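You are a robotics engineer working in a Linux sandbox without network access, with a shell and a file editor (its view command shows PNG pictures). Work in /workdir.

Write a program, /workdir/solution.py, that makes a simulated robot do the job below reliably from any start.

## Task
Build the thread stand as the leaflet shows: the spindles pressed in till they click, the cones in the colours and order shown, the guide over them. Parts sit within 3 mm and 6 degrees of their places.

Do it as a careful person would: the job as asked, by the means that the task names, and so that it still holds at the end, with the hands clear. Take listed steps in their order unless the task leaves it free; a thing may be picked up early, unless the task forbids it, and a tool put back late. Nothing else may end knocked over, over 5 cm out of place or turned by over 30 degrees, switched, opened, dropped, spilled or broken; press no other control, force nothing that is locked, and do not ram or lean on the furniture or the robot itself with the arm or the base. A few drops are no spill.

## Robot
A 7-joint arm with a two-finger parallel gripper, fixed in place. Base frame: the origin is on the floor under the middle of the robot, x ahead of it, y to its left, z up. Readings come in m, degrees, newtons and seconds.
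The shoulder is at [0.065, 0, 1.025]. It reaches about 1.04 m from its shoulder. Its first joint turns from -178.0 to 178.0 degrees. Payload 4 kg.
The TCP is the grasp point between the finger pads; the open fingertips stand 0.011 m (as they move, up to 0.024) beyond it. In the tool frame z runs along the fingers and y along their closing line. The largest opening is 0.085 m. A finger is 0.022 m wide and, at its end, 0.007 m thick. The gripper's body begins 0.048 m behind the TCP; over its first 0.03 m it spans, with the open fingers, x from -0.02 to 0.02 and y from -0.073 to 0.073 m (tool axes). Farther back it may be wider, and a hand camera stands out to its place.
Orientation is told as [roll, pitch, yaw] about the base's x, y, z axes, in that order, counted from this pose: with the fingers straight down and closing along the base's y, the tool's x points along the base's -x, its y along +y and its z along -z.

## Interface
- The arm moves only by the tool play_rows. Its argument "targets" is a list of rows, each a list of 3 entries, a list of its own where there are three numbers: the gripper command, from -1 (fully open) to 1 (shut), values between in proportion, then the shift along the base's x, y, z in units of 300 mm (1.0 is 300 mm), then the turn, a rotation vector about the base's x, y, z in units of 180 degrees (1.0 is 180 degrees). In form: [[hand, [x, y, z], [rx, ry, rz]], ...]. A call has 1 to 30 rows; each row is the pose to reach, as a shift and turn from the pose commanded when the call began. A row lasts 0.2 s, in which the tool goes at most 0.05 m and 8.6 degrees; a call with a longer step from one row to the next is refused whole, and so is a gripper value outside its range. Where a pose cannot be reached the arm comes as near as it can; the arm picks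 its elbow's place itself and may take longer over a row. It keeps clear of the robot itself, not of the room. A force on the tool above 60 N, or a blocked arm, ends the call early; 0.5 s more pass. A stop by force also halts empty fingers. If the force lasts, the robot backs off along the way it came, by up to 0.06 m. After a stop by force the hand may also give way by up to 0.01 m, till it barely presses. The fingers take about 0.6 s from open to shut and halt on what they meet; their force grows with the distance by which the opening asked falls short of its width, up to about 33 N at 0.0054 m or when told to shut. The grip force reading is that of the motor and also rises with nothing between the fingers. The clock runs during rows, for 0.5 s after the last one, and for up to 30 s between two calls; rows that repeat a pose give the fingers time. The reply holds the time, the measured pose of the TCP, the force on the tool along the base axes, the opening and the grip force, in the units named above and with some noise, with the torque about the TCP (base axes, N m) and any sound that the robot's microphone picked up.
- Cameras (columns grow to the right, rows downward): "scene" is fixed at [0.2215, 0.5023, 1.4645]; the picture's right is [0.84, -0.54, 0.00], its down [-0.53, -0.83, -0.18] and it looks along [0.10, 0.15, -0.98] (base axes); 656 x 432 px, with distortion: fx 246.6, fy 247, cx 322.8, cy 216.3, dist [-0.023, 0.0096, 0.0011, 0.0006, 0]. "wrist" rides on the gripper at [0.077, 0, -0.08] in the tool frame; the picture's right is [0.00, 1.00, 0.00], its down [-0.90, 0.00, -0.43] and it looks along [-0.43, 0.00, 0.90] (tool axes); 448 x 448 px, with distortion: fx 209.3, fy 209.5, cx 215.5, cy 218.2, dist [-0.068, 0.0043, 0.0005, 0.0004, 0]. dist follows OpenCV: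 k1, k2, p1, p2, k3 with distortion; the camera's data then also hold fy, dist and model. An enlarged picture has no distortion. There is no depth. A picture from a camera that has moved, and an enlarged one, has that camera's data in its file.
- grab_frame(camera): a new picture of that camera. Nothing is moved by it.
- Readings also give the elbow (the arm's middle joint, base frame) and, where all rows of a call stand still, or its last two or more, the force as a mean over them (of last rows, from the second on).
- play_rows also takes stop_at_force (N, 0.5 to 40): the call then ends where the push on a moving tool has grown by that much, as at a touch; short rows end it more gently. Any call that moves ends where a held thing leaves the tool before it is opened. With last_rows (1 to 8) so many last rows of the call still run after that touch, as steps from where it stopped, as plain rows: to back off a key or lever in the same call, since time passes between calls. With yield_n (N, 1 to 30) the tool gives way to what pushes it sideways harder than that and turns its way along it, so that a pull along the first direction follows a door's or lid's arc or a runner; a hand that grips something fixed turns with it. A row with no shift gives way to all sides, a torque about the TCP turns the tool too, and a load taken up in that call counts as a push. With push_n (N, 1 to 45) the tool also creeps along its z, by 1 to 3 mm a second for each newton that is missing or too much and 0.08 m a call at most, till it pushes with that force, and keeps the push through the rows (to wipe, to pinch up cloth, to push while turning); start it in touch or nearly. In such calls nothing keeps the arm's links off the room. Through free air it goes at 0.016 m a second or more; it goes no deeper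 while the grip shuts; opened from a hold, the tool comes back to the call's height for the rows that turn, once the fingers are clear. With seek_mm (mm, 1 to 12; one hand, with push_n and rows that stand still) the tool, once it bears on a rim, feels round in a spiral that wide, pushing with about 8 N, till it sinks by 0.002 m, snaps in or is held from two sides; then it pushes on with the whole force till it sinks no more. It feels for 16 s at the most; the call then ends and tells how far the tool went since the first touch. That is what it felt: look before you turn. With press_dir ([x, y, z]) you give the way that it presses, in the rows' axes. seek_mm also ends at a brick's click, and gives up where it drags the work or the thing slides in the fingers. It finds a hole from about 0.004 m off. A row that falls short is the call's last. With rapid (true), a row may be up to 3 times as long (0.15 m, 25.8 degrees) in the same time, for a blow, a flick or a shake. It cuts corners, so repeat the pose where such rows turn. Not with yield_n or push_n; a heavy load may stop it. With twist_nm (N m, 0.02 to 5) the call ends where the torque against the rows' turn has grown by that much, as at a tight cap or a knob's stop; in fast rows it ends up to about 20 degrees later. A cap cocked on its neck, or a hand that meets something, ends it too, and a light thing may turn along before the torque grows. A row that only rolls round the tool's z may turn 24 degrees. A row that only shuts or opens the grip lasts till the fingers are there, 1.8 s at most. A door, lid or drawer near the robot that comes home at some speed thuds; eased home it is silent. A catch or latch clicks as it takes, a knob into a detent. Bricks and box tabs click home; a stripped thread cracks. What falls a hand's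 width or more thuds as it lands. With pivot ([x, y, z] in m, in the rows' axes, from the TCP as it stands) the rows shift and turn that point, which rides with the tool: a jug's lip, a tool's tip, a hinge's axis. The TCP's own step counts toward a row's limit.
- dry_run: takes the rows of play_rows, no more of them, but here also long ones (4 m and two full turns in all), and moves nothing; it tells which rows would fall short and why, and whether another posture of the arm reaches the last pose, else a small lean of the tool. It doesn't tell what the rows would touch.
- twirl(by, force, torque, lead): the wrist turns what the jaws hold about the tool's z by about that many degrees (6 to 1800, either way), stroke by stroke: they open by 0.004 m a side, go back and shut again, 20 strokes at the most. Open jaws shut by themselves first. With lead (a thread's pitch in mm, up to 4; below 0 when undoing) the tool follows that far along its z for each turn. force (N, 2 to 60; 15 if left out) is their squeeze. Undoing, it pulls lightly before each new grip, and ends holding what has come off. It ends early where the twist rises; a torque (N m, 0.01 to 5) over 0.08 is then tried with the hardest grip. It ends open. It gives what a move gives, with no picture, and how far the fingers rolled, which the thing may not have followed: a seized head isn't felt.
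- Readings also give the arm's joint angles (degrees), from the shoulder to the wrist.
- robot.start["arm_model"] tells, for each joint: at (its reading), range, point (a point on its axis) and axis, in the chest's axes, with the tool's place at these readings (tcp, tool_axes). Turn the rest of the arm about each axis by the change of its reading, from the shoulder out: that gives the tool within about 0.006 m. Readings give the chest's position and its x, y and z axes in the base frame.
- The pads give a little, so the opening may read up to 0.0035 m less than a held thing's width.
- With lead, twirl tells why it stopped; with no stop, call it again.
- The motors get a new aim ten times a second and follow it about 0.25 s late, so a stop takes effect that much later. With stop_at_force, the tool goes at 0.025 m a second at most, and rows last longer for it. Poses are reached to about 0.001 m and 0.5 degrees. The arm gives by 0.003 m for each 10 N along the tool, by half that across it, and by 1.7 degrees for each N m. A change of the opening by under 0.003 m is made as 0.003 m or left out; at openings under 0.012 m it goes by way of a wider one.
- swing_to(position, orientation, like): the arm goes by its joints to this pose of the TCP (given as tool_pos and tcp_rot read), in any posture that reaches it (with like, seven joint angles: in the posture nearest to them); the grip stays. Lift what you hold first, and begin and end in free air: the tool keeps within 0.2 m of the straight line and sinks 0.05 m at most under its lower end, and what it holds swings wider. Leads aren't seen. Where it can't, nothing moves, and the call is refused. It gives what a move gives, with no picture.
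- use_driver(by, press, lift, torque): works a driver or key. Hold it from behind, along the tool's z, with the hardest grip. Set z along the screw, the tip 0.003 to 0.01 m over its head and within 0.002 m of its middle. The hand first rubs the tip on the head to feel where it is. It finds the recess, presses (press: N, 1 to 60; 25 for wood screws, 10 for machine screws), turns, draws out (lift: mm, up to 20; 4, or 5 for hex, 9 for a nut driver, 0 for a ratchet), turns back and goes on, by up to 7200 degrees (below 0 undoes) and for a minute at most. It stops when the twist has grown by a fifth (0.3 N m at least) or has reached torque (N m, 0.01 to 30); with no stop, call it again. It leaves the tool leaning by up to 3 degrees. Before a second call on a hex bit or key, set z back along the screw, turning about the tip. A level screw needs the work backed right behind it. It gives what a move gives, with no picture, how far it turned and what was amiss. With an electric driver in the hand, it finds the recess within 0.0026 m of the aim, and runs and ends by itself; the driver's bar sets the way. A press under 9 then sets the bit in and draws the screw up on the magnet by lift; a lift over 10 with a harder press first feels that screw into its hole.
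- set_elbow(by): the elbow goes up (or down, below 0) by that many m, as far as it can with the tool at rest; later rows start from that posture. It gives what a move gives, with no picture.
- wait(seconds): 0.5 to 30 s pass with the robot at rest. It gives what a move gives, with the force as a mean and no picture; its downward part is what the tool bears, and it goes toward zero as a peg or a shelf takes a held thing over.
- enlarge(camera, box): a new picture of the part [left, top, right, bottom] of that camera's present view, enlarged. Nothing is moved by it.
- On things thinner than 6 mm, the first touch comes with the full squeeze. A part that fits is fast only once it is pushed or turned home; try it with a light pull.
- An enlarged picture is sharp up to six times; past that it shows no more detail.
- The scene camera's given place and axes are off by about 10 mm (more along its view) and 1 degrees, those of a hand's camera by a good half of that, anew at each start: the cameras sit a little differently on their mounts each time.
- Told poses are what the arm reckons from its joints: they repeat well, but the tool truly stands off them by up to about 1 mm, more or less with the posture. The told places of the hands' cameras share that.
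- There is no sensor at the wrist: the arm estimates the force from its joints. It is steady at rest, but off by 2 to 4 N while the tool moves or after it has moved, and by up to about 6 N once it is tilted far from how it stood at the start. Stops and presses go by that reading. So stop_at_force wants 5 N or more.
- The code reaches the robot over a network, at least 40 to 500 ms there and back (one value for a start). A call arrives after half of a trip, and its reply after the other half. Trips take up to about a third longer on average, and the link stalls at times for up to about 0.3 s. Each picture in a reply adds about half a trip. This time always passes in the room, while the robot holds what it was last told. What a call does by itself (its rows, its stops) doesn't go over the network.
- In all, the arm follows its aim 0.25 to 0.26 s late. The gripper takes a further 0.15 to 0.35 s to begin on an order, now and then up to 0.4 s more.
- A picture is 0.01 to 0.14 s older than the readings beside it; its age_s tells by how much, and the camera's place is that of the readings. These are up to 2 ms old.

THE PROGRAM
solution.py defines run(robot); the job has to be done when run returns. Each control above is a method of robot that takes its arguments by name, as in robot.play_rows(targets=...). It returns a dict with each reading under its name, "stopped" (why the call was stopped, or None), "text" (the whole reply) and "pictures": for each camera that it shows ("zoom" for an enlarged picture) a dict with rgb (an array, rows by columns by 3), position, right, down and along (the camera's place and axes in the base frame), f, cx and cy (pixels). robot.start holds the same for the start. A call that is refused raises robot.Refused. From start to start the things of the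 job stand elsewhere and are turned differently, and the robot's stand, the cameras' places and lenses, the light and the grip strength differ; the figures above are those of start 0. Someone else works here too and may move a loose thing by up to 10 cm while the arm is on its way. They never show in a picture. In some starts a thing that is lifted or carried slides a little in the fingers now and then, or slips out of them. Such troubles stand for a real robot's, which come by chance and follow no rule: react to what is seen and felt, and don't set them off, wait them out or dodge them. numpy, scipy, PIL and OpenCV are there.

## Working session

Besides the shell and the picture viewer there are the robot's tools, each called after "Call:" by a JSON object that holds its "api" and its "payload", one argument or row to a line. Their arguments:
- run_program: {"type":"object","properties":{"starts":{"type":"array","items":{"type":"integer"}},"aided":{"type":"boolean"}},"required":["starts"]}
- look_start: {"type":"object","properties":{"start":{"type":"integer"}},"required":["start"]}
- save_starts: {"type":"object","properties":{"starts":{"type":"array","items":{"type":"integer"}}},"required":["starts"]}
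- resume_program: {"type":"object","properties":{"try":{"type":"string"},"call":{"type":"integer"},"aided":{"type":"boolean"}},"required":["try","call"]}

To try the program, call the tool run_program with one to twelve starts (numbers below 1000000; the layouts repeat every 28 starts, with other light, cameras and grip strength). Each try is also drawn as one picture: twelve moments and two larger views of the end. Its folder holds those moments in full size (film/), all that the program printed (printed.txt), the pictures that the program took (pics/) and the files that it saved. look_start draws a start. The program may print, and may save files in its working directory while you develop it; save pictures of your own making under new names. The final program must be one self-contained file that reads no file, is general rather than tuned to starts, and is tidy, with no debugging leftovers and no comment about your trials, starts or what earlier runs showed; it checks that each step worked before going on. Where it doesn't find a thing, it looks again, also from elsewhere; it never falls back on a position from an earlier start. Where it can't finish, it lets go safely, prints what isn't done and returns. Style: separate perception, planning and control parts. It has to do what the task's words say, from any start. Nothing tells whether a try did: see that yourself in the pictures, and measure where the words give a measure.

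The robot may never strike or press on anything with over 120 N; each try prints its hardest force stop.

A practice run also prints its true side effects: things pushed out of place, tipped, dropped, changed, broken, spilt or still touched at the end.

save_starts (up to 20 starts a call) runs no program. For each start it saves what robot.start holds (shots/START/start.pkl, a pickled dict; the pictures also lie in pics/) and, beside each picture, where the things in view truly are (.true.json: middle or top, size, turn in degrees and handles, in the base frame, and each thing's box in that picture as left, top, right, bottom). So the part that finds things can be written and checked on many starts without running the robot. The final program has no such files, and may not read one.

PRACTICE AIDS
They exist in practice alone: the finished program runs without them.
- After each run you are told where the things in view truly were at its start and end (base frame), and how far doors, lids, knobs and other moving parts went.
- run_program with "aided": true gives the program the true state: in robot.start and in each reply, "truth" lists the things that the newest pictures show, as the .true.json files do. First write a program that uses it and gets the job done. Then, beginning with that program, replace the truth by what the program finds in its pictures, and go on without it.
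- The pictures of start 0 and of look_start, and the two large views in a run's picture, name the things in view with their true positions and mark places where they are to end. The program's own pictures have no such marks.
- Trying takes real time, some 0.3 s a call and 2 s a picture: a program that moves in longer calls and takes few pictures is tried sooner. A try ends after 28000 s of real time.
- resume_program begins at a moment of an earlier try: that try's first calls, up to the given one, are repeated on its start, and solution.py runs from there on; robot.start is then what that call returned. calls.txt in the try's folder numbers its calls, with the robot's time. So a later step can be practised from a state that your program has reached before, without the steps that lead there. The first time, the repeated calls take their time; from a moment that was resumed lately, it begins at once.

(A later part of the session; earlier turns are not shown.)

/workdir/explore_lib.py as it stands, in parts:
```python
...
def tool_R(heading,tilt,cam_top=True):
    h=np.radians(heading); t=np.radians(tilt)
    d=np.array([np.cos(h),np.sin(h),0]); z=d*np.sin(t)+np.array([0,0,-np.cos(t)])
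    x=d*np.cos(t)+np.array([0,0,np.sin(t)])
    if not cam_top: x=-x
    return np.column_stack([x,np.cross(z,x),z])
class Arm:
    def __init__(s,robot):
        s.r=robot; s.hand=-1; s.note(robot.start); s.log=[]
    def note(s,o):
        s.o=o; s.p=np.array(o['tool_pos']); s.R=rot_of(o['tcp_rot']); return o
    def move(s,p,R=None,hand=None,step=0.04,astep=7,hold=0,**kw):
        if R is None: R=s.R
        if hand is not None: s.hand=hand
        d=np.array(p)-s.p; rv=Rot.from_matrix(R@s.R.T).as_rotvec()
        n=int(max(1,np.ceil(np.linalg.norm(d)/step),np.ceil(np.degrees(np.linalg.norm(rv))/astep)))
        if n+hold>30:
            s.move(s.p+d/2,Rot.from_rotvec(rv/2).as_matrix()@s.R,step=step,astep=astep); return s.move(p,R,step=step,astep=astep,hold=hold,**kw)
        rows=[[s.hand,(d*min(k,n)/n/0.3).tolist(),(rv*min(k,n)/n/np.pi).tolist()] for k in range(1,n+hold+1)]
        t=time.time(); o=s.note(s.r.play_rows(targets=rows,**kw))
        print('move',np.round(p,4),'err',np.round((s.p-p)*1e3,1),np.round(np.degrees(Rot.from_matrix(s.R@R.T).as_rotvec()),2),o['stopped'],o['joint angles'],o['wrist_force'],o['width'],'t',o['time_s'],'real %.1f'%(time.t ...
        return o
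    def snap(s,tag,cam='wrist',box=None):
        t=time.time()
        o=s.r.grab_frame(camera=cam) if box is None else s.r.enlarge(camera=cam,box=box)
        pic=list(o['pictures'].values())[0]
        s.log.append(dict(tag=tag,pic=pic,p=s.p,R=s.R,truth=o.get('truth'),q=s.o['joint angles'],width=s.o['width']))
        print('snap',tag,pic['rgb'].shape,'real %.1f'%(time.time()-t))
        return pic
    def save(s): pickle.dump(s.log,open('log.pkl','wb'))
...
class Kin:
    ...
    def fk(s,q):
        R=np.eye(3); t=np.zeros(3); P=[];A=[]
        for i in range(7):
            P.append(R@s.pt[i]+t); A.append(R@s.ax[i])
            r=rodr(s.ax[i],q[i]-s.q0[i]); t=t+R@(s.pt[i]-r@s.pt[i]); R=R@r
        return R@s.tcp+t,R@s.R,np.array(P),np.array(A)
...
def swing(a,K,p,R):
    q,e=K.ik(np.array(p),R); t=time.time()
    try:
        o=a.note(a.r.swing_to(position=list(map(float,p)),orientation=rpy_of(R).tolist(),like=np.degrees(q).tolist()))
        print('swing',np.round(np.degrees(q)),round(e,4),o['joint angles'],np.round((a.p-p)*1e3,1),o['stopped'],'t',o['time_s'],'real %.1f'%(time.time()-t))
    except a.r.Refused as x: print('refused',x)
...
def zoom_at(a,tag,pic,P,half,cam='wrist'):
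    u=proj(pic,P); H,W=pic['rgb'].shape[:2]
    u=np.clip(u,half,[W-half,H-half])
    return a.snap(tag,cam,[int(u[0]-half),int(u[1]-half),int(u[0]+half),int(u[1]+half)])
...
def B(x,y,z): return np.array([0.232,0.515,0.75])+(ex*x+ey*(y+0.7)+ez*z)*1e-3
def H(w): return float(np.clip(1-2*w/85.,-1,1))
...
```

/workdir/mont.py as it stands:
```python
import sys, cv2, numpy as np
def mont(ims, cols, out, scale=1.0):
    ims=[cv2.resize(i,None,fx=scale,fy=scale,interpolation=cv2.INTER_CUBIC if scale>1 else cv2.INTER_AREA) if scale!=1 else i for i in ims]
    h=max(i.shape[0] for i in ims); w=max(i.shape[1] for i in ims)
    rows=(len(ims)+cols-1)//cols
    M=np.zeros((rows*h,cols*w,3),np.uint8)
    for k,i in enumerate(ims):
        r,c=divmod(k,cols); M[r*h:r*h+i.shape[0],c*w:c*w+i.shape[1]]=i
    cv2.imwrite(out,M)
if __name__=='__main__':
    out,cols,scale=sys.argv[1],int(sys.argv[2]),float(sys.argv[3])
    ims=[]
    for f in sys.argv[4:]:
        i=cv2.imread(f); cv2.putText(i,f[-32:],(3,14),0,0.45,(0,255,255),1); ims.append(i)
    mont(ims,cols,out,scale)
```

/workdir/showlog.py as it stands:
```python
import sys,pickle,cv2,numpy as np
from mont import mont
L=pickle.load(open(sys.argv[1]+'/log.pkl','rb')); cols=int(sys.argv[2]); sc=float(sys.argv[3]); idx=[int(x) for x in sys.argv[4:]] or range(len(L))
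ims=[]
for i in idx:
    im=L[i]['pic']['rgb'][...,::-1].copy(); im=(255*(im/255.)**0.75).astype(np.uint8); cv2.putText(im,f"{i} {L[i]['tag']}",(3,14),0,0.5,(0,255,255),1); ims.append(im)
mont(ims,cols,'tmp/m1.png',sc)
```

```bash
cd /workdir; grep -v -E 'true spindle \[(2|3)|^snap' runs/008_start0/printed.txt | cut -c1-200 | head -36; python3 showlog.py runs/008_start0 4 1.1 1 2 3 4 5 7 9 11 12 13 14 15
```

```text
swing [52. 29.  0. 92.  4. 39. -9.] 0.0 [51.4, 29.0, -0.6, 92.2, 4.4, 38.9, -9.7] [-0.3 -0.6 -0.5] None t 5.0 real 8.4
move [0.4377 0.4588 0.89  ] err [0.2 1.  0.4] [-0.01  0.41  0.2 ] None [50.9, 34.8, -0.8, 92.1, 4.2, 33.6, -9.5] [0.9, -0.9, 2.6] 0.0296 t 6.6 real 2.9 []
      {'wrist_force': [0.9, -1.0, 2.6], 'mean force': [0.86, -0.9, 2.66], 'wrist_torque': [0.05, 0.44, 0.04], 'grip_force': 0.1}
[0.0002017  0.00101524 0.0006    ] [-0.3, 19.7, -134.9]
move [0.4377 0.4588 0.849 ] err [-0.1 -0.4 -0.1] [-0.2  -0.06 -0.37] None [52.1, 38.2, 0.5, 95.0, 5.0, 27.2, -11.1] [0.8, -1.4, 1.1] 0.0296 t 9.8 real 2.5 []
move [0.4377 0.4588 0.849 ] err [0.4 0.2 0.1] [ 0.22 -0.35  0.17] None [51.7, 38.1, 0.2, 95.5, 5.1, 26.3, -10.6] [-0.4, -0.9, 2.8] 0.008 t 11.2 real 3.5 []
      {'wrist_force': [-0.4, -0.9, 2.8], 'wrist_torque': [0.01, 0.24, -0.07], 'grip_force': 32.9}
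move [0.4377 0.4588 0.89  ] err [-0.6 -0.1  0.6] [0.06 0.34 0.1 ] None [50.7, 34.6, -1.0, 92.5, 4.4, 33.3, -9.6] [0.3, -2.3, -0.2] 0.008 t 12.5 real 3.4 []
      {'wrist_force': [0.3, -2.3, -0.2], 'wrist_torque': [0.22, 0.24, -0.06], 'grip_force': 32.4}
move [0.3555 0.4816 0.875 ] err [-0.5  0.  -0.4] [-0.14  0.   -0.33] None [64.2, 33.1, 4.1, 99.1, 7.1, 28.9, -22.2] [-0.6, -0.2, 1.2] 0.008 t 14.6 real 4.2 []
move [0.3555 0.4816 0.873 ] err [ 1.6  0.  -0.7] [-0.2  -0.06  0.13] None [63.7, 33.4, 3.7, 99.1, 7.1, 28.5, -21.5] [1.4, -1.0, 1.2] 0.008 t 15.5 real 2.3 []
      true spindle [112.  63.  78.] -50.0 0
move [0.3555 0.4816 0.845 ] err [ 0.1 -0.2 10.2] [-0.2  -0.06  0.13] stopped in row 3: the force on the tool changed by as much as was asked; the commanded pose now lies on the row's line, as far alon
      {'wrist_force': [-0.1, -1.5, 2.4], 'wrist_torque': [-0.01, 0.2, -0.04], 'grip_force': 32.7, 'stopped in row 3': "the force on the tool changed by as much as was asked; the commanded pose now lie
      {'wrist_force': [0.1, -1.6, 2.1], 'mean force': [-0.11, -1.53, 2.22], 'wrist_torque': [-0.01, 0.23, -0.03], 'grip_force': 32.3}
[ 0.00006788 -0.0000537   0.0062    ]
move [0.3556 0.4815 0.8522] err [0.  0.  2.9] [ 0.15 -0.28  0.17] None [64.2, 34.9, 4.2, 100.6, 7.4, 25.2, -22.2] [-0.9, -2.6, 5.6] 0.008 t 20.5 real 4.8 []
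      {'wrist_force': [-0.9, -2.6, 5.6], 'wrist_torque': [-0.19, 0.33, -0.07], 'grip_force': 32.7}
[ 0.067883 -0.053697  6.1     ]
      true spindle [111.  62.  61.] -51.0 1
move [0.3556 0.4815 0.8521] err [0.6 0.1 3. ] [ 0.34  0.06 -0.4 ] None [63.9, 35.0, 4.1, 100.4, 7.1, 25.3, -22.3] [-1.0, -4.0, 10.2] 0.008 t 21.8 real 5.1 []
      {'wrist_force': [-1.0, -4.0, 10.2], 'wrist_torque': [-0.19, 0.22, -0.14], 'grip_force': 32.8}
[0.667883 0.046303 6.1     ]
      true spindle [111.  62.  61.] -52.0 0
move [0.3562 0.4816 0.8521] err [0.  0.4 1.8] [0.07 0.07 0.13] None [63.7, 35.2, 3.8, 100.2, 7.2, 25.5, -21.9] [-0.8, -3.7, 13.0] 0.008 t 23.1 real 5.4 []
      {'wrist_force': [-0.8, -3.7, 13.0], 'wrist_torque': [-0.24, 0.3, -0.1], 'grip_force': 32.8, 'heard': 'snap'}
[0.667883 0.446303 4.9     ]
      true spindle [111.  62.  60.] -51.0 0
move [0.3562 0.482  0.8509] err [0. 0. 3.] [0.07 0.07 0.13] None [63.7, 35.2, 3.8, 100.3, 7.2, 25.5, -21.9] [-1.5, -4.8, 18.2] 0.008 t 24.4 real 5.8 []
      {'wrist_force': [-1.5, -4.8, 18.2], 'wrist_torque': [-0.34, 0.38, -0.1], 'grip_force': 33.2}
[0.667883 0.446303 4.9     ]
      true spindle [111.  62.  60.] -51.0 0
move [0.3562 0.482  0.8509] err [0. 0. 3.] [0.2  0.06 0.17] None [63.7, 35.2, 3.8, 100.3, 7.2, 25.4, -21.9] [-2.4, -6.6, 23.1] 0.008 t 25.8 real 4.4 []
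      {'wrist_force': [-2.4, -6.6, 23.1], 'wrist_torque': [-0.39, 0.42, -0.09], 'grip_force': 33.0}
[0.667883 0.446303 4.9     ]
      true spindle [111.  62.  60.] -51.0 0
```

View /workdir/tmp/m1.png

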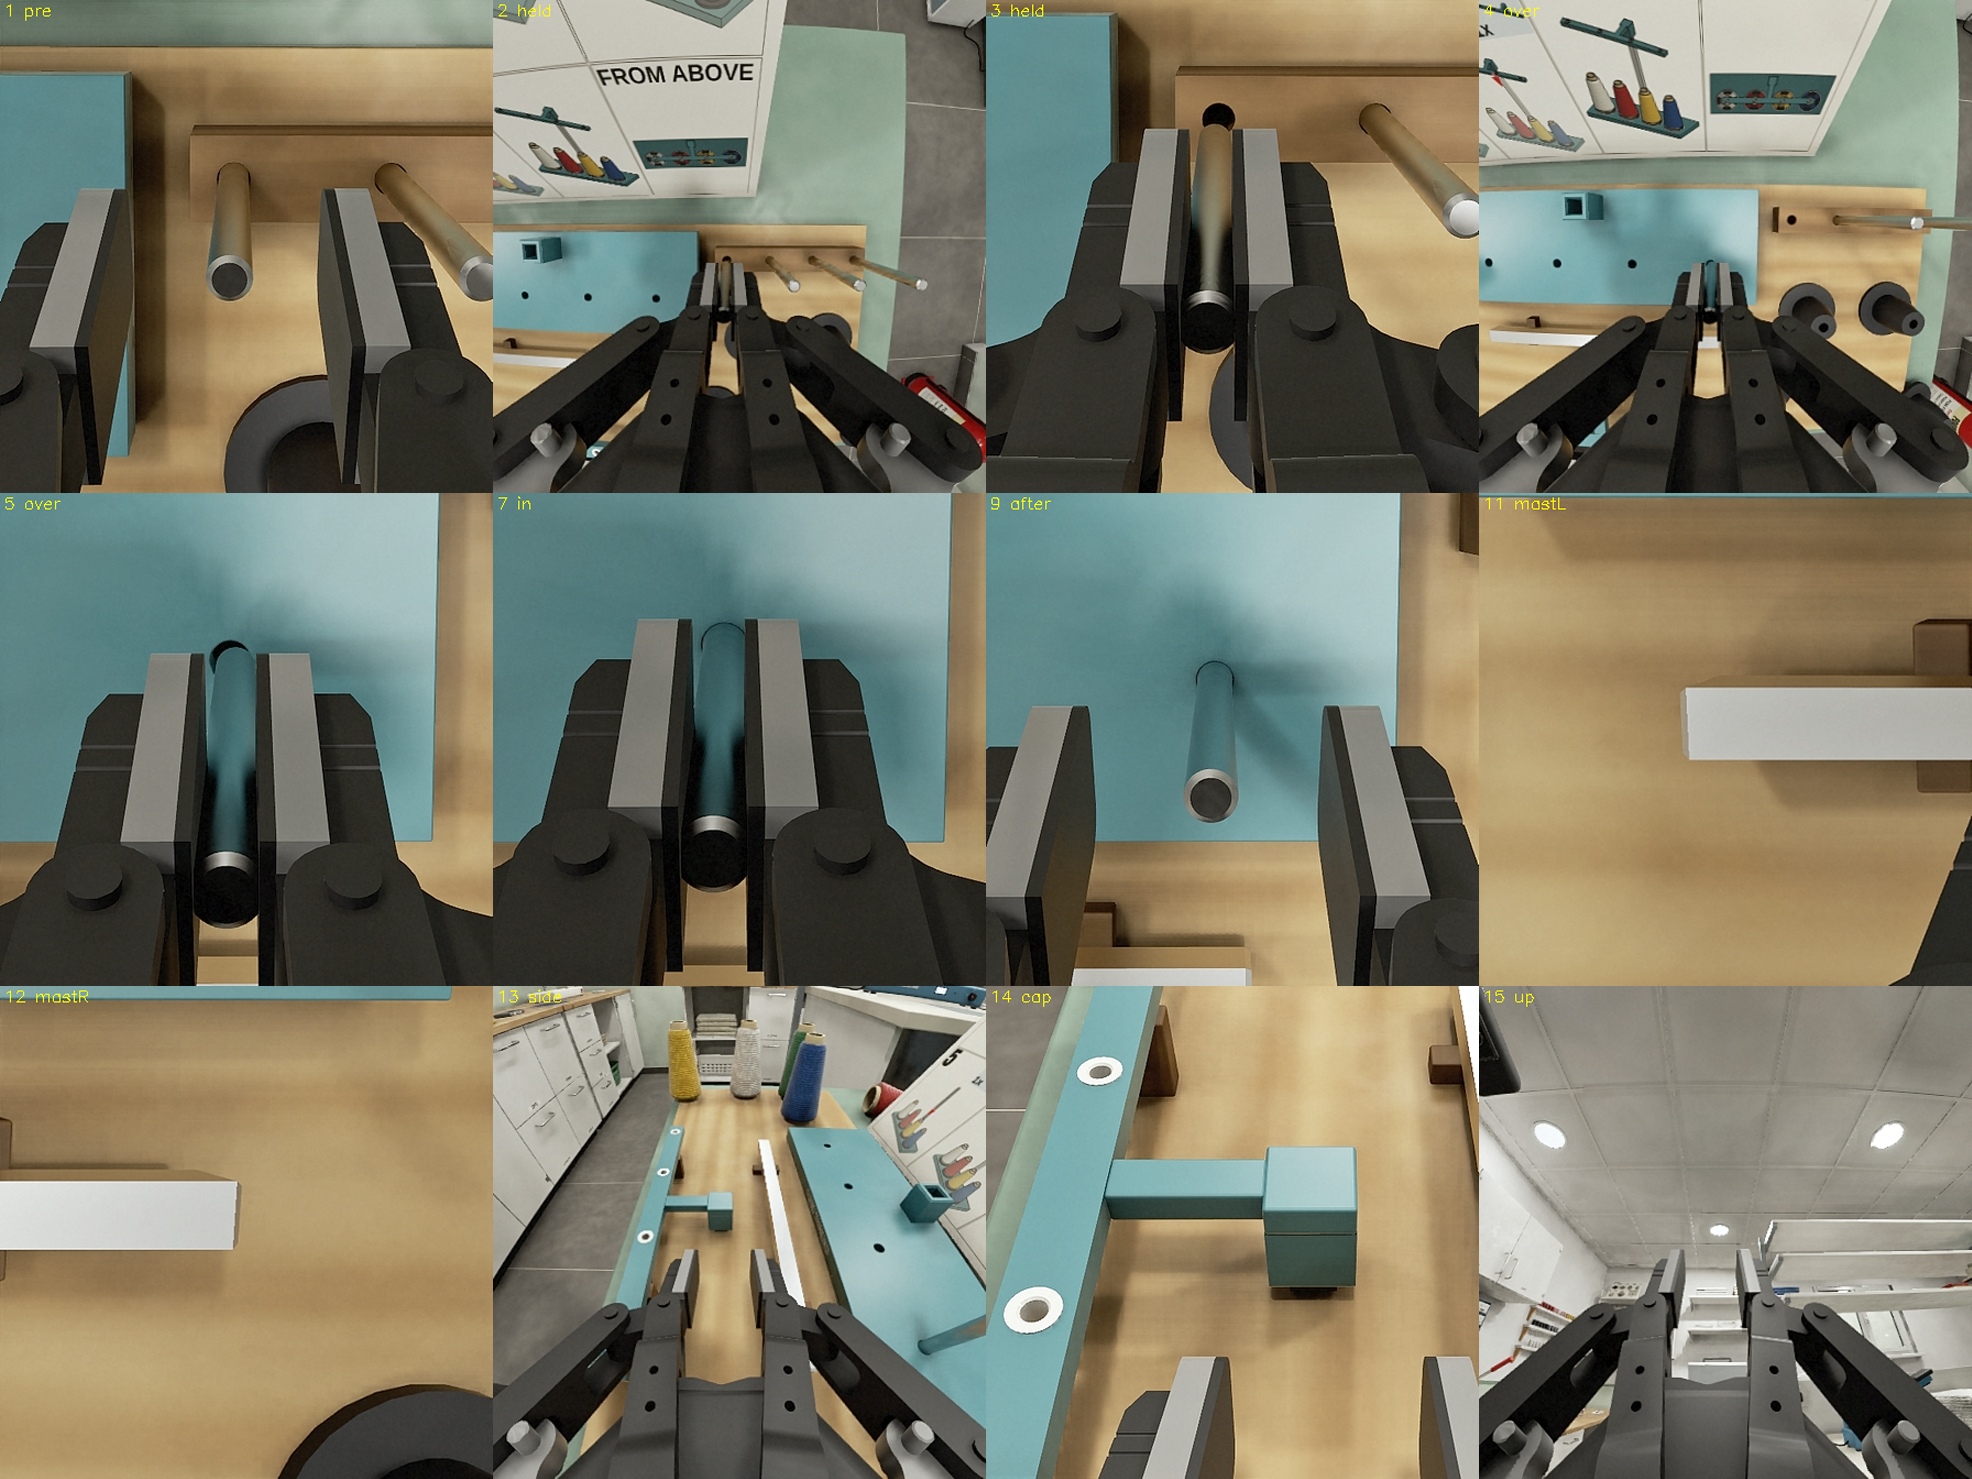

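```bash
cd /workdir; grep -o 'stopped in row 3: [^[]*' runs/008_start0/printed.txt; sed -n 18,28p runs/008_start0/calls.txt
python3 - <<'E'
s=open('explore_lib.py').read()
s=s.replace("s.r=robot; s.hand=-1; s.note(robot.start); s.log=[]","s.r=robot; s.note(robot.start); s.hand=H(s.o['width']*1e3) if s.o['grip_force']<10 else 1; s.log=[]; s.cp=s.p; s.cR=s.R")
s=s.replace("if R is None: R=s.R","if R is None: R=s.cR")
s=s.replace("d=np.array(p)-s.p; rv=Rot.from_matrix(R@s.R.T).as_rotvec()","d=np.array(p)-s.cp; rv=Rot.from_matrix(R@s.cR.T).as_rotvec()")
s=s.replace("s.move(s.p+d/2,Rot.from_rotvec(rv/2).as_matrix()@s.R,","s.move(s.cp+d/2,Rot.from_rotvec(rv/2).as_matrix()@s.cR,")
s=s.replace("""        print('move',np.round(p,4),""","""        s.cp,s.cR=(np.array(p),R) if o['stopped'] is None else (s.p,s.R)
        print('move',inB(p),o.get('heard',''),""").replace("o['stopped'],o['joint angles'],o['wrist_force']","o['stopped'] and o['stopped'][:20],np.round(o['joint angles']).astype(int).tolist(),o['wrist_force'],o['grip_force']").replace(",list(o.get('pictures',{})))",")")
s=s.replace("        print('swing',","        a.cp,a.cR=np.array(p),R\n        print('swing',")
s=s.replace("        print('snap',tag,pic['rgb'].shape,'real %.1f'%(time.time()-t))\n","")
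s+='''
def inB(p):
    d=(np.array(p)-B(0,0,0))*1e3; return np.round([d@ex,d@ey,d[2]],1)
def tru(o,name,near=None):
    for t in o.get('truth',[]):
        if name in t['name'] and (near is None or np.linalg.norm((t['centre']-near)[:2])<0.03): print('      true',t['name'],inB(t['centre']),t['yaw'],t['tilt'])
'''
open('explore_lib.py','w').write(s)
E
cat explore_lib.py > solution.py; cat >> solution.py <<'E'
def run(robot):
    np.set_printoptions(suppress=True)
    a=Arm(robot); R=tool_R(45,20)
    # holder: grasp hub at z=17; fingertips (z_t=.023) reach 8
    def tcp(P,R,zt): return P-R[:,2]*zt*1e-3
    g=tcp(B(212,10,19),R,11)
    a.move(B(150,20,170),R,hand=H(55)); a.move(g-R[:,2]*0.05,R); p=a.snap('pre'); zoom_at(a,'pre',p,B(212,10,20),75)
    a.move(g,R,step=.02); a.move(g,R,hand=1); 
    a.move(g+ez*0.125,R); p=a.snap('held'); zoom_at(a,'held',p,a.p-ez*.01,75)
    off=g-B(212,10,0)
    a.move(B(111,63,125)+off,R); a.move(B(111,63,118)+off,R); p=a.snap('over'); zoom_at(a,'over',p,a.p-ez*.01,75); tru(a.o,'holder',a.p)
    a.move(B(111,63,105)+off,R,step=.01,stop_at_force=6)
    a.move(B(111,63,17)+off,R,step=.02,stop_at_force=6); p=a.snap('down'); tru(a.o,'holder',a.p)
    a.move(a.cp,R,hand=H(50)); a.move(a.cp-R[:,2]*.03,R); a.move(a.cp+ez*.10,R); p=a.snap('done'); tru(a.o,'holder',B(111,63,0))
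    # cone blue
    g=tcp(B(-217.4,52.1,80),R,8)
    a.move(B(-100,30,190),R,hand=H(70)); a.move(g+ez*.07,R); p=a.snap('pre'); zoom_at(a,'pre',p,B(-217,52,80),90)
    a.move(g,R,step=.02); a.move(g,R,hand=1); off=g-B(-217.4,52.1,0)
    a.move(g+ez*0.13,R); p=a.snap('held'); tru(a.o,'blue')
    a.move(B(111,63,128)+off,R);  p=a.snap('over'); zoom_at(a,'over',p,a.p-ez*.03,75); tru(a.o,'blue')
    a.move(B(111,63,65)+off,R,step=.02); a.move(B(111,63,20)+off,R,step=.02,stop_at_force=6); tru(a.o,'blue')
    a.move(a.cp,R,hand=H(55)); a.move(a.cp+ez*.07,R); p=a.snap('done'); tru(a.o,'blue')
    # small steps
    c=a.cp.copy()
    for d in [0,0,.5,1,1.5,2,1.5,1,.5,0]: a.move(c+ex*d*1e-3,R)
    a.save()
E
```

```text
stopped in row 3: the force on the tool changed by as much as was asked; the commanded pose now lies on the row's line, as far along as the tool got 
18 21.8 s play_rows
19 23.1 s play_rows
20 24.4 s play_rows
21 25.8 s play_rows
22 26.0 s grab_frame
23 26.3 s enlarge
24 28.2 s play_rows
25 29.4 s play_rows
26 29.6 s grab_frame
27 29.9 s enlarge
28 32.3 s play_rows
```

Call:
{"api": "resume_program", "payload": {
  "try": "runs/008_start0",
  "call": 25,
  "aided": true
}}

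```text
start 0: the program ran to its end; ended at 80 s after 46 calls; force stops 0; side effects: none; picture: runs/009_start0/film.png
truly, at the start (base frame, m): cone holder middle [0.295, 0.337, 0.77], turned 129.0 degrees; white thread cone middle [-0.003, 0.714, 0.805], turned 73.0 degrees; cone holder middle [0.404, 0.177, 0.766], turned 115.0 degrees; red thread cone middle [0.219, 0.862, 0.761], turned -59.0 degrees; cone holder middle [0.389, 0.372, 0.77], turned -45.0 degrees; yellow thread cone middle [-0.07, 0.632, 0.805], turned 146.0 degrees; cone holder middle [0.451, 0.31, 0.77], turned -45.0 degrees; blue thread cone middle [0.115, 0.705, 0.805], turned -19.0 degrees; mast middle [0.222, 0.505, 0.764], turned -132.0 degrees; thread guide middle [0.169, 0.452, 0.77], turned -45.0 degrees; spindle middle [0.437, 0.458, 0.805], turned -45.0 degrees; spindle middle [0.467, 0.428, 0.805], turned -45.0 degrees; spindle middle [0.498, 0.398, 0.805], turned -45.0 degrees; spindle middle [0.528, 0.367, 0.805], turned -45.0 degrees; green thread cone middle [0.065, 0.766, 0.805], turned -45.0 degrees; thread stand job board middle [0.232, 0.515, 0.758], turned -45.0 degrees
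truly, at the end (base frame, m): cone holder middle [0.295, 0.337, 0.77], turned 129.0 degrees; white thread cone middle [-0.003, 0.714, 0.805], turned 73.0 degrees; red thread cone middle [0.219, 0.862, 0.761], turned -59.0 degrees; cone holder middle [0.355, 0.481, 0.788], turned -45.0 degrees; yellow thread cone middle [-0.07, 0.632, 0.805], turned 146.0 degrees; cone holder middle [0.451, 0.31, 0.77], turned -45.0 degrees; blue thread cone middle [0.355, 0.482, 0.827], turned -19.0 degrees; mast middle [0.222, 0.505, 0.764], turned -132.0 degrees; thread guide middle [0.169, 0.452, 0.77], turned -45.0 degrees; spindle middle [0.355, 0.481, 0.81], turned -51.0 degrees; spindle middle [0.467, 0.428, 0.805], turned -45.0 degrees; spindle middle [0.498, 0.398, 0.805], turned -45.0 degrees; spindle middle [0.528, 0.367, 0.805], turned -45.0 degrees; thread stand base middle [0.287, 0.57, 0.773], turned -45.0 degrees; thread stand job board middle [0.232, 0.515, 0.758], turned -45.0 degrees; thread stand leaflet middle [0.42, 0.698, 0.873], turned -44.0 degrees
[ 0.07 -0.07  0.  ] None [94, 49, 4, 49, 12, 68, -49] [1.0, -2.2, -1.1] 32.8 0.0408 t 60.1 real 6.8
      true blue thread cone [-217.1   50.9  184. ] -19.0 0
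move [111.   60.3 215.5]  err [ 0.  -0.2  0.8] [ 0.27 -0.01  0.07] None [63, 26, 2, 93, 7, 43, -20] [0.4, -0.8, -0.5] 32.8 0.0408 t 63.0 real 10.3
      true blue thread cone [110.3  61.5 184. ] -19.0 0
move [111.   60.3 152.5]  err [-0.3 -0.   0.3] [ 0.14 -0.14  0.  ] None [63, 30, 3, 98, 8, 32, -22] [0.7, -1.3, 0.1] 31.9 0.0408 t 65.3 real 5.1
move [111.   60.3 107.5]  err [ 1.2 -0.   2. ] [ 0.21 -0.21  0.  ] None [64, 34, 3, 101, 8, 26, -23] [0.8, -0.5, 1.5] 32.6 0.0408 t 67.9 real 9.9
      true blue thread cone [111.7  62.9  77. ] -20.0 1
move [111.   60.3 107.5]  err [ 1.1 -0.1  1.9] [ 0.14 -0.14  0.  ] None [64, 34, 3, 101, 8, 26, -23] [0.5, -2.1, 2.2] 0.1 0.0552 t 69.6 real 6.6
move [111.   60.3 177.5]  err [ 0.6 -0.   0.1] [ 0.14 -0.14  0.  ] None [63, 28, 2, 96, 8, 37, -22] [1.2, -1.3, 0.1] 0.1 0.0552 t 70.8 real 2.8
      true blue thread cone [110.3  62.9  77. ] -19.0 0
move [111.   60.3 177.5]  err [ 0.5 -0.  -0.1] [ 0.14 -0.14  0.  ] None [63, 28, 2, 96, 8, 36, -22] [1.2, -1.5, 0.0] 0.1 0.0552 t 72.1 real 2.1
move [111.   60.3 177.5]  err [ 0.5 -0.  -0. ] [ 0.14 -0.14  0.  ] None [63, 28, 2, 96, 8, 36, -22] [1.0, -1.2, 0.1] 0.1 0.0552 t 73.0 real 1.9
move [111.5  60.3 177.5]  err [ 0.1  0.3 -0. ] [ 0.14 -0.14  0.  ] None [63, 28, 2, 96, 8, 36, -22] [1.0, -1.1, 0.1] 0.0 0.0552 t 73.9 real 2.2
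move [112.   60.3 177.5]  err [ 0.7 -0.  -0.2] [ 0.14 -0.14  0.  ] None [63, 28, 2, 96, 8, 36, -21] [0.6, -1.1, 0.0] 0.0 0.0552 t 74.8 real 2.2
move [112.5  60.3 177.5]  err [ 1.2 -0.3 -0.3] [ 0.14 -0.14  0.  ] None [62, 28, 2, 96, 8, 36, -21] [-0.6, -0.4, 1.9] 0.0 0.0552 t 75.8 real 2.0
move [113.   60.3 177.5]  err [ 0.8  0.2 -0.3] [ 0.14 -0.14  0.  ] None [62, 28, 2, 96, 8, 36, -21] [-0.7, -0.5, 1.9] 0.2 0.0552 t 76.7 real 1.9
move [112.5  60.3 177.5]  err [ 1.1 -0.2 -0.3] [ 0.14 -0.14  0.  ] None [62, 28, 2, 96, 8, 36, -21] [-0.6, -0.2, 1.8] 0.0 0.0552 t 77.6 real 2.6
move [112.   60.3 177.5]  err [ 0.4  0.2 -0.1] [ 0.14 -0.14  0.  ] None [63, 28, 2, 96, 8, 36, -22] [-0.3, -0.7, 1.2] 0.0 0.0552 t 78.5 real 2.6
move [111.5  60.3 177.5]  err [ 0.8 -0.3 -0.2] [ 0.14 -0.14  0.  ] None [63, 28, 2, 96, 8, 36, -22] [-0.3, -0.7, 1.2] 0.1 0.0552 t 79.4 real 2.1
move [111.   60.3 177.5]  err [ 0.5 -0.1  0.1] [ 0.14 -0.14  0.  ] None [63, 28, 2, 96, 8, 36, -22] [-0.6, -2.0, 0.7] 0.1 0.0552 t 80.3 real 3.0
```

```bash
cd /workdir; head -26 runs/009_start0/printed.txt | cut -c1-170; tail -22 runs/009_start0/calls.txt | head -12; python3 showlog.py runs/009_start0 4 1.0 1 2 3 4 5 6 7 9 10 11 12 13
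```

```text
move [150.  20. 170.]  err [ 0.3 -0.2  0.5] [-0.07  0.07  0.1 ] None [59, 24, 2, 106, 7, 32, -17] [0.7, -1.2, 0.7] 0.1 0.0556 t 31.0 real 3.5
move [212.  -10.9  76.3]  err [0.1 0.2 0.1] [-0.    0.14  0.13] None [50, 30, 0, 119, 7, 11, -11] [0.1, 0.0, 1.8] 0.0 0.0556 t 32.3 real 3.5
move [212.    6.2  29.3]  err [ 1.5  0.3 -0.3] [-0.07  0.07  0.1 ] None [50, 38, 1, 117, 7, 5, -11] [0.1, -0.6, 1.1] 0.0 0.0556 t 34.3 real 3.8
move [212.    6.2  29.3]  err [0.3 0.6 0.7] [-0.07  0.07  0.1 ] None [50, 38, 1, 118, 7, 5, -11] [1.0, -0.7, 1.7] 33.0 0.0336 t 36.1 real 6.7
move [212.    6.2 154.3]  err [0.5 0.2 0.1] [-0.14  0.14  0.1 ] None [47, 23, -3, 111, 6, 27, -9] [0.1, -0.9, 0.4] 32.4 0.0336 t 37.6 real 4.7
move [111.   59.2 154.3]  err [ 0.7  0.  -0.2] [ 0.   -0.14 -0.13] None [62, 30, 2, 98, 9, 33, -23] [-0.7, -2.0, 0.9] 32.7 0.0336 t 39.6 real 4.1
move [111.   59.2 147.3]  err [ 0.2 -0.8 -0.1] [ 0.21 -0.08 -0.07] None [62, 31, 2, 99, 9, 32, -23] [1.5, -0.6, 1.1] 32.9 0.0336 t 40.5 real 3.3
      true cone holder [111.7  61.5 137. ] -45.0 0
move [111.   59.2 134.3]  err [ 0.5  0.1 -0.5] [ 0.14 -0.14  0.  ] None [63, 32, 2, 99, 9, 30, -24] [-0.4, -1.3, 1.5] 32.7 0.0336 t 42.4 real 4.5
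move [111.   59.2  46.3]  err [ 0.9 -0.4  1.5] [ 0.14 -0.14 -0.1 ] None [64, 41, 4, 104, 10, 17, -26] [0.5, -0.6, 4.2] 32.6 0.0336 t 46.6 real 14.8
      true cone holder [111.   62.2  38. ] -45.0 0
move [111.   59.2  46.3]  err [ 0.9 -0.4  0.2] [ 0.14 -0.14  0.  ] None [64, 41, 4, 104, 10, 16, -26] [-0.7, -0.2, 2.1] 0.0 0.0504 t 48.3 real 6.8
move [111.   49.   74.5]  err [ 0.1 -0.   0.6] [ 0.28 -0.15  0.03] None [64, 37, 4, 105, 10, 19, -26] [2.3, -0.4, 0.9] 0.1 0.0504 t 49.3 real 2.6
move [111.   49.  174.5]  err [ 0.6 -0.3  0.3] [ 0.14 -0.14 -0.1 ] None [63, 27, 1, 98, 9, 35, -23] [0.0, -0.2, 1.1] 0.0 0.0504 t 50.6 real 2.6
      true cone holder [111.   62.2  38. ] -45.0 0
move [-100.   30.  190.]  err [ 0.2 -0.  -0.4] [ 0.01 -0.27 -0.17] None [88, 36, 5, 79, 13, 50, -46] [0.7, -1.0, 0.7] 0.0 0.0704 t 52.9 real 3.7
move [-217.4   49.4  157.5]  err [ 0.6 -0.4 -0. ] [ 0.01 -0.27 -0.17] None [94, 51, 5, 56, 12, 60, -51] [1.3, -2.5, 1.8] 0.0 0.0704 t 54.4 real 3.8
move [-217.4   49.4   87.5]  err [ 0.6 -0.4  0.1] [ 0.14 -0.14  0.  ] None [94, 55, 6, 61, 13, 51, -54] [-0.1, -0.2, 2.5] 0.1 0.0704 t 56.6 real 3.4
move [-217.4   49.4   87.5]  err [ 0.5 -0.3 -0. ] [ 0.21 -0.08  0.03] None [94, 55, 6, 61, 13, 51, -54] [-0.1, 0.2, 1.6] 32.8 0.0408 t 58.6 real 6.7
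move [-217.4   49.4  217.5]  err [ 0.6 -0.4 -0.4] [ 0.07 -0.07  0.  ] None [94, 49, 4, 49, 12, 68, -49] [1.0, -2.2, -1.1] 32.8 0.0408 t 60.1 real 6.8
      true blue thread cone [-217.1   50.9  184. ] -19.0 0
move [111.   60.3 215.5]  err [ 0.  -0.2  0.8] [ 0.27 -0.01  0.07] None [63, 26, 2, 93, 7, 43, -20] [0.4, -0.8, -0.5] 32.8 0.0408 t 63.0 real 10.3
      true blue thread cone [110.3  61.5 184. ] -19.0 0
move [111.   60.3 152.5]  err [-0.3 -0.   0.3] [ 0.14 -0.14  0.  ] None [63, 30, 3, 98, 8, 32, -22] [0.7, -1.3, 0.1] 31.9 0.0408 t 65.3 real 5.1
move [111.   60.3 107.5]  err [ 1.2 -0.   2. ] [ 0.21 -0.21  0.  ] None [64, 34, 3, 101, 8, 26, -23] [0.8, -0.5, 1.5] 32.6 0.0408 t 67.9 real 9.9
      true blue thread cone [111.7  62.9  77. ] -20.0 1
50 56.6 s play_rows
51 58.6 s play_rows
52 60.1 s play_rows
53 60.4 s grab_frame
54 63.0 s play_rows
55 63.2 s grab_frame
56 63.5 s enlarge
57 65.3 s play_rows
58 67.9 s play_rows
59 69.6 s play_rows
60 70.8 s play_rows
61 71.1 s grab_frame
```

View /workdir/tmp/m1.png

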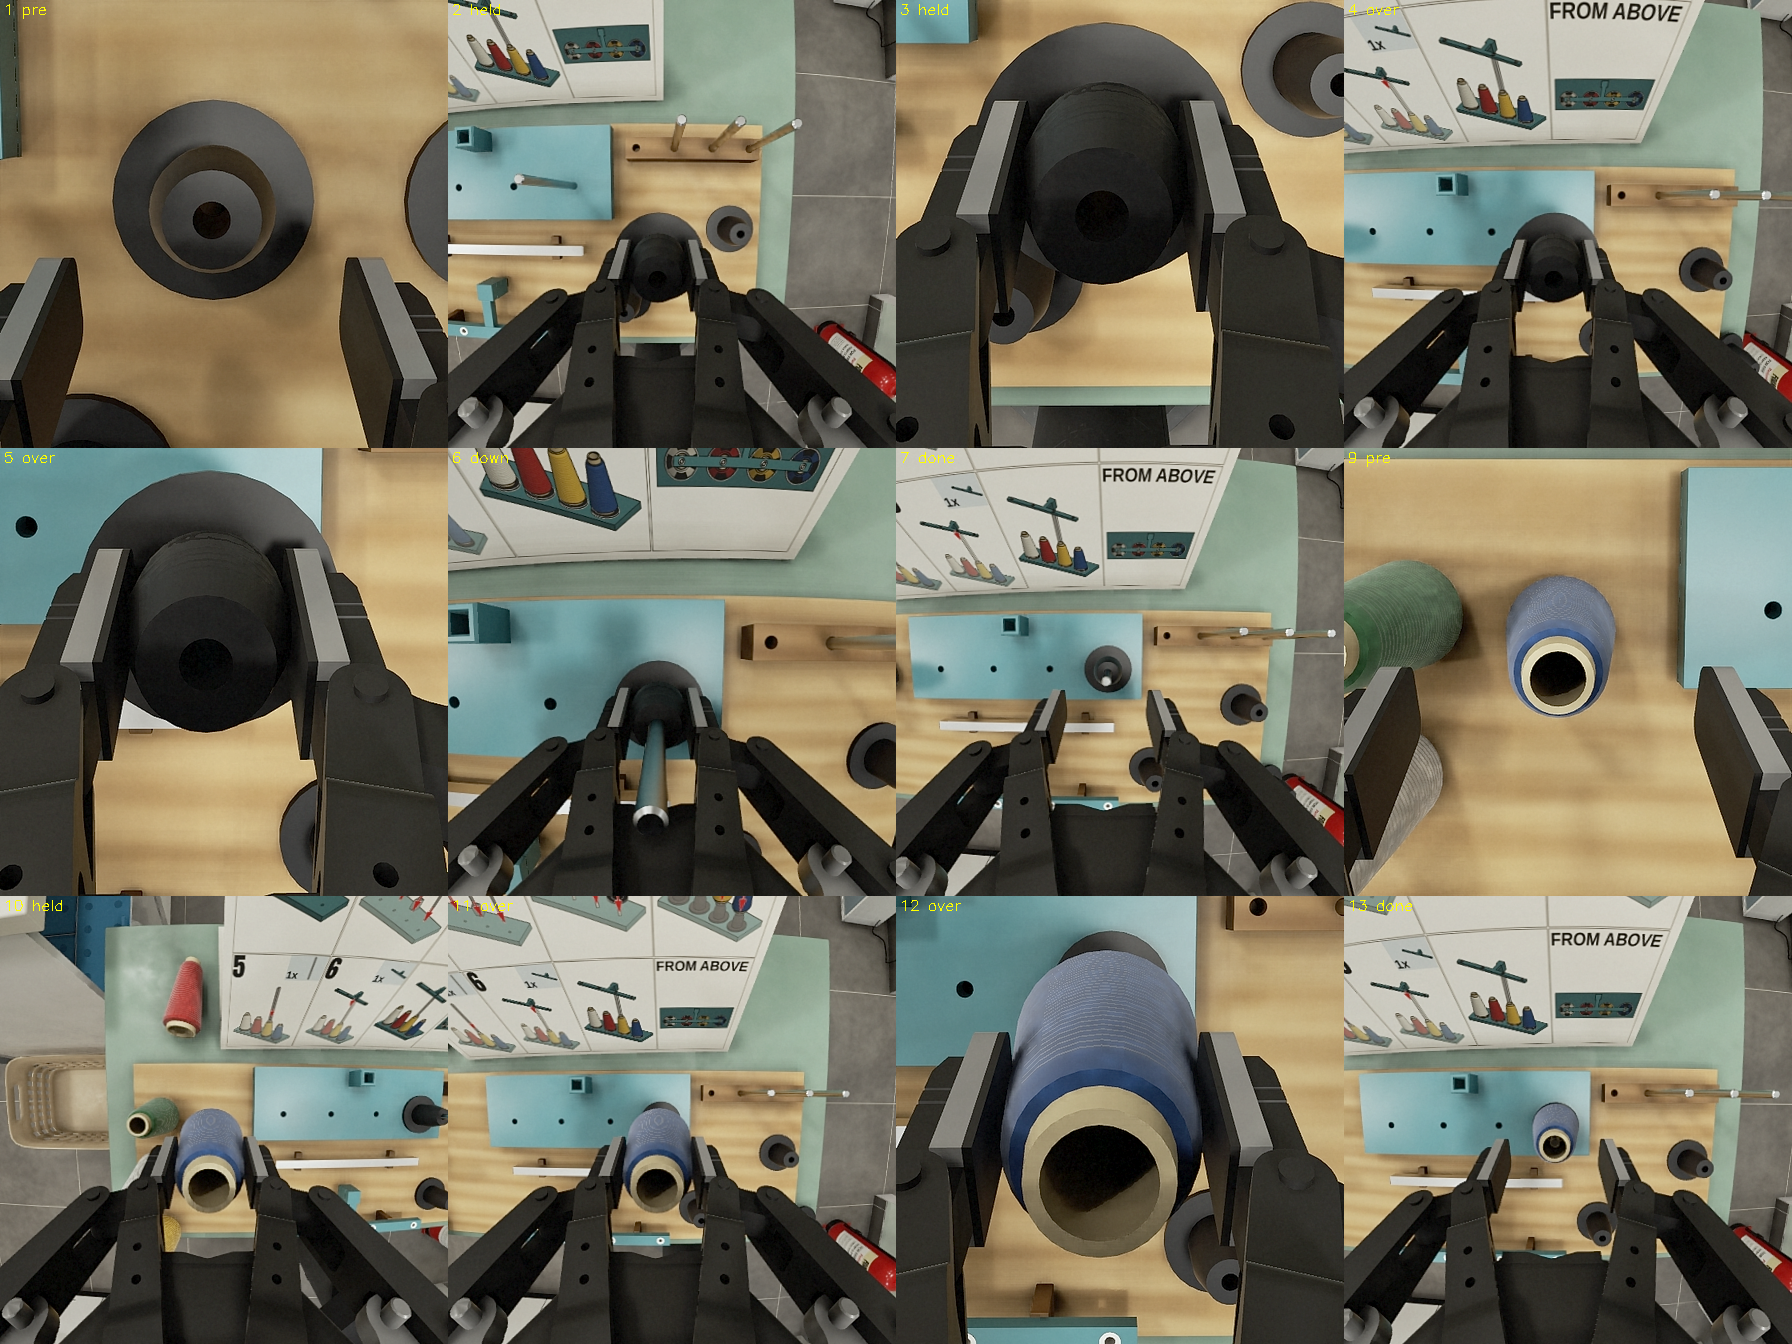

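```bash
cd /workdir; cat explore_lib.py > solution.py; cat >> solution.py <<'E'
def run(robot):
    np.set_printoptions(suppress=True)
    a=Arm(robot)
    def tcp(P,R,zt): return P-R[:,2]*zt*1e-3
    th=62; Rp=tool_R(135,90-th,False); Rp=tool_R(-45,90-th,False); Rq=tool_R(45,th)
    # mast top end at -x, grip 155 from the bottom (+x end)
    P=B(120-155,-14,14); g=tcp(P,Rp,12)
    a.move(B(0,0,200),tool_R(90,0),hand=H(35)); a.move(g+ez*.08,Rp); p=a.snap('pre')
    a.move(g,Rp,step=.02); a.move(g,Rp,hand=1); a.move(g+ez*.16,Rp); p=a.snap('held'); tru(a.o,'mast')
    a.move(tcp(B(0,-30,46+155+30),Rq,12),Rq,astep=6); 
    a.move(tcp(B(0,116.4,46+155+8),Rq,12),Rq); p=a.snap('over'); zoom_at(a,'over',p,B(0,116,46),38); zoom_at(a,'over',p,B(0,116,200),110); tru(a.o,'mast')
    a.move(tcp(B(0,116.4,10+155),Rq,12),Rq,step=.01,stop_at_force=6); print(inB(a.p+Rq[:,2]*.012)-[0,0,155]); tru(a.o,'mast')
    for k in range(4):
        o=a.move(a.cp-ez*0.003,step=.003); print(inB(a.p+Rq[:,2]*.012)-[0,0,155])
    tru(a.o,'mast'); a.move(a.cp+ez*.012); a.move(a.cp,hand=H(35)); a.move(a.cp-Rq[:,2]*.06); p=a.snap('done'); tru(a.o,'mast')
    R=tool_R(45,20); g=tcp(B(0,-64,34-12),R,8)
    a.move(B(0,-70,200),Rq); a.move(g+ez*.06,R,hand=H(45)); a.snap('pre'); a.move(g,R,step=.02); a.move(g,R,hand=1); off=g-B(0,-64,34)
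    a.move(g+ez*.29,R); p=a.snap('held'); tru(a.o,'guide')
    a.move(B(0,85,258+28+15)+off,R); p=a.snap('near'); zoom_at(a,'near',p,B(0,105,270),60)
    a.move(B(0,116.4,258+28+6)+off,R); p=a.snap('over'); tru(a.o,'guide'); tru(a.o,'mast')
    a.move(B(0,116.4,250)+off,R,step=.01,stop_at_force=6); print(inB(a.p-off)); tru(a.o,'guide')
    for k in range(4):
        o=a.move(a.cp-ez*0.003,step=.003); print(inB(a.p-off))
    tru(a.o,'guide'); a.move(a.cp+ez*.012); a.move(a.cp,hand=H(45)); a.move(a.cp+ez*.06); p=a.snap('done'); tru(a.o,'guide'); tru(a.o,'mast')
    a.save()
E
cat > tmp/k2.py <<'E'
from explore_lib import *
np.set_printoptions(suppress=True,linewidth=150,precision=1)
st=pickle.load(open('shots/0/start.pkl','rb')); K=Kin(st)
def track(q,q1,wr=0.3,lam=1e-4,W=np.ones(7)):
    q=np.radians(q); p0,Ra,_,_=K.fk(q); p1,Rb,_,_=K.fk(np.radians(q1)); rv=Rot.from_matrix(Rb@Ra.T).as_rotvec()
    for s in np.linspace(0,1,40):
        p=p0+(p1-p0)*s; R=Rot.from_rotvec(rv*s).as_matrix()@Ra
        for k in range(2):
            pp,RR,P,A=K.fk(q); e=np.r_[p-pp,wr*Rot.from_matrix(R@RR.T).as_rotvec()]; J=np.r_[np.cross(A,pp-P).T,wr*A.T]
            q=q+W*(J.T@np.linalg.solve((J*W)@J.T+lam*np.eye(6),e))
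    return np.degrees(q)
S=[[80.9, 16.4, -0.1, 95.5, 14.5, 52.7, -43.4],[78.5, 29.6, 1.7, 99.9, 17.3, 34.5, -45.2],[65.2, 27.7, -49.6, 131.3, 99.6, 67.0, -140.7],[39.7, 47.8, -68.1, 82.1, 43.8, 79.8, -63.7],[54.1, 35.3, -47.9, 119.7, 69.4, 43.6, -104.6],[40.2, 45.9, -65.1, 82.7, 41.5, 77.7, -62.4],[86.1, 63.2, -17.0, 70.3, 52.5, 101.6, -151.8],[42.9, 42.4, -58.0, 82.6, 36.6, 75.0, -58.6],[39.9, 59.0, -18.6, 112.4, 79.9, -52.0, -7.0]]
S2=[[87.2, 32.4, 10.2, 102.0, 11.3, 30.0, -43.3],[11.4, 39.6, -48.8, 127.0, 40.8, 1.9, 12.6],[-13.0, 101.2, -84.2, 104.5, 45.2, 46.5, 68.1]]
for T in (S,S2):
  for a,b in zip(T,T[1:]): print(np.array(b),track(a,b))
E
./py tmp/k2.py
```

```text
[ 78.5  29.6   1.7  99.9  17.3  34.5 -45.2] [ 78.8  29.6   2.1  99.9  16.9  34.4 -44.9]
[  65.2   27.7  -49.6  131.3   99.6   67.  -140.7] [ 158.5   45.3   86.2  134.2   57.    -8.1 -108.1]
[ 39.7  47.8 -68.1  82.1  43.8  79.8 -63.7] [ 40.6  46.  -64.7  82.1  41.2  78.1 -61.8]
[  54.1   35.3  -47.9  119.7   69.4   43.6 -104.6] [  49.9   38.9  -55.4  119.6   73.    49.  -107.3]
[ 40.2  45.9 -65.1  82.7  41.5  77.7 -62.4] [ 41.1  44.4 -62.   82.7  39.2  76.3 -60.7]
[  86.1   63.2  -17.    70.3   52.5  101.6 -151.8] [  84.4   63.8  -20.6   70.2   54.7  103.3 -153.1]
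[ 42.9  42.4 -58.   82.6  36.6  75.  -58.6] [ 42.1  43.4 -60.1  82.6  38.2  75.9 -59.8]
[ 39.9  59.  -18.6 112.4  79.9 -52.   -7. ] [ 40.3  58.9 -18.1 112.4  79.8 -52.4  -7.1]
[ 11.4  39.6 -48.8 127.   40.8   1.9  12.6] [ 11.4  39.6 -48.8 127.   41.5   1.9  11.9]
[-13.  101.2 -84.2 104.5  45.2  46.5  68.1] [-13.  101.1 -84.1 104.5  45.1  46.4  68.2]
```

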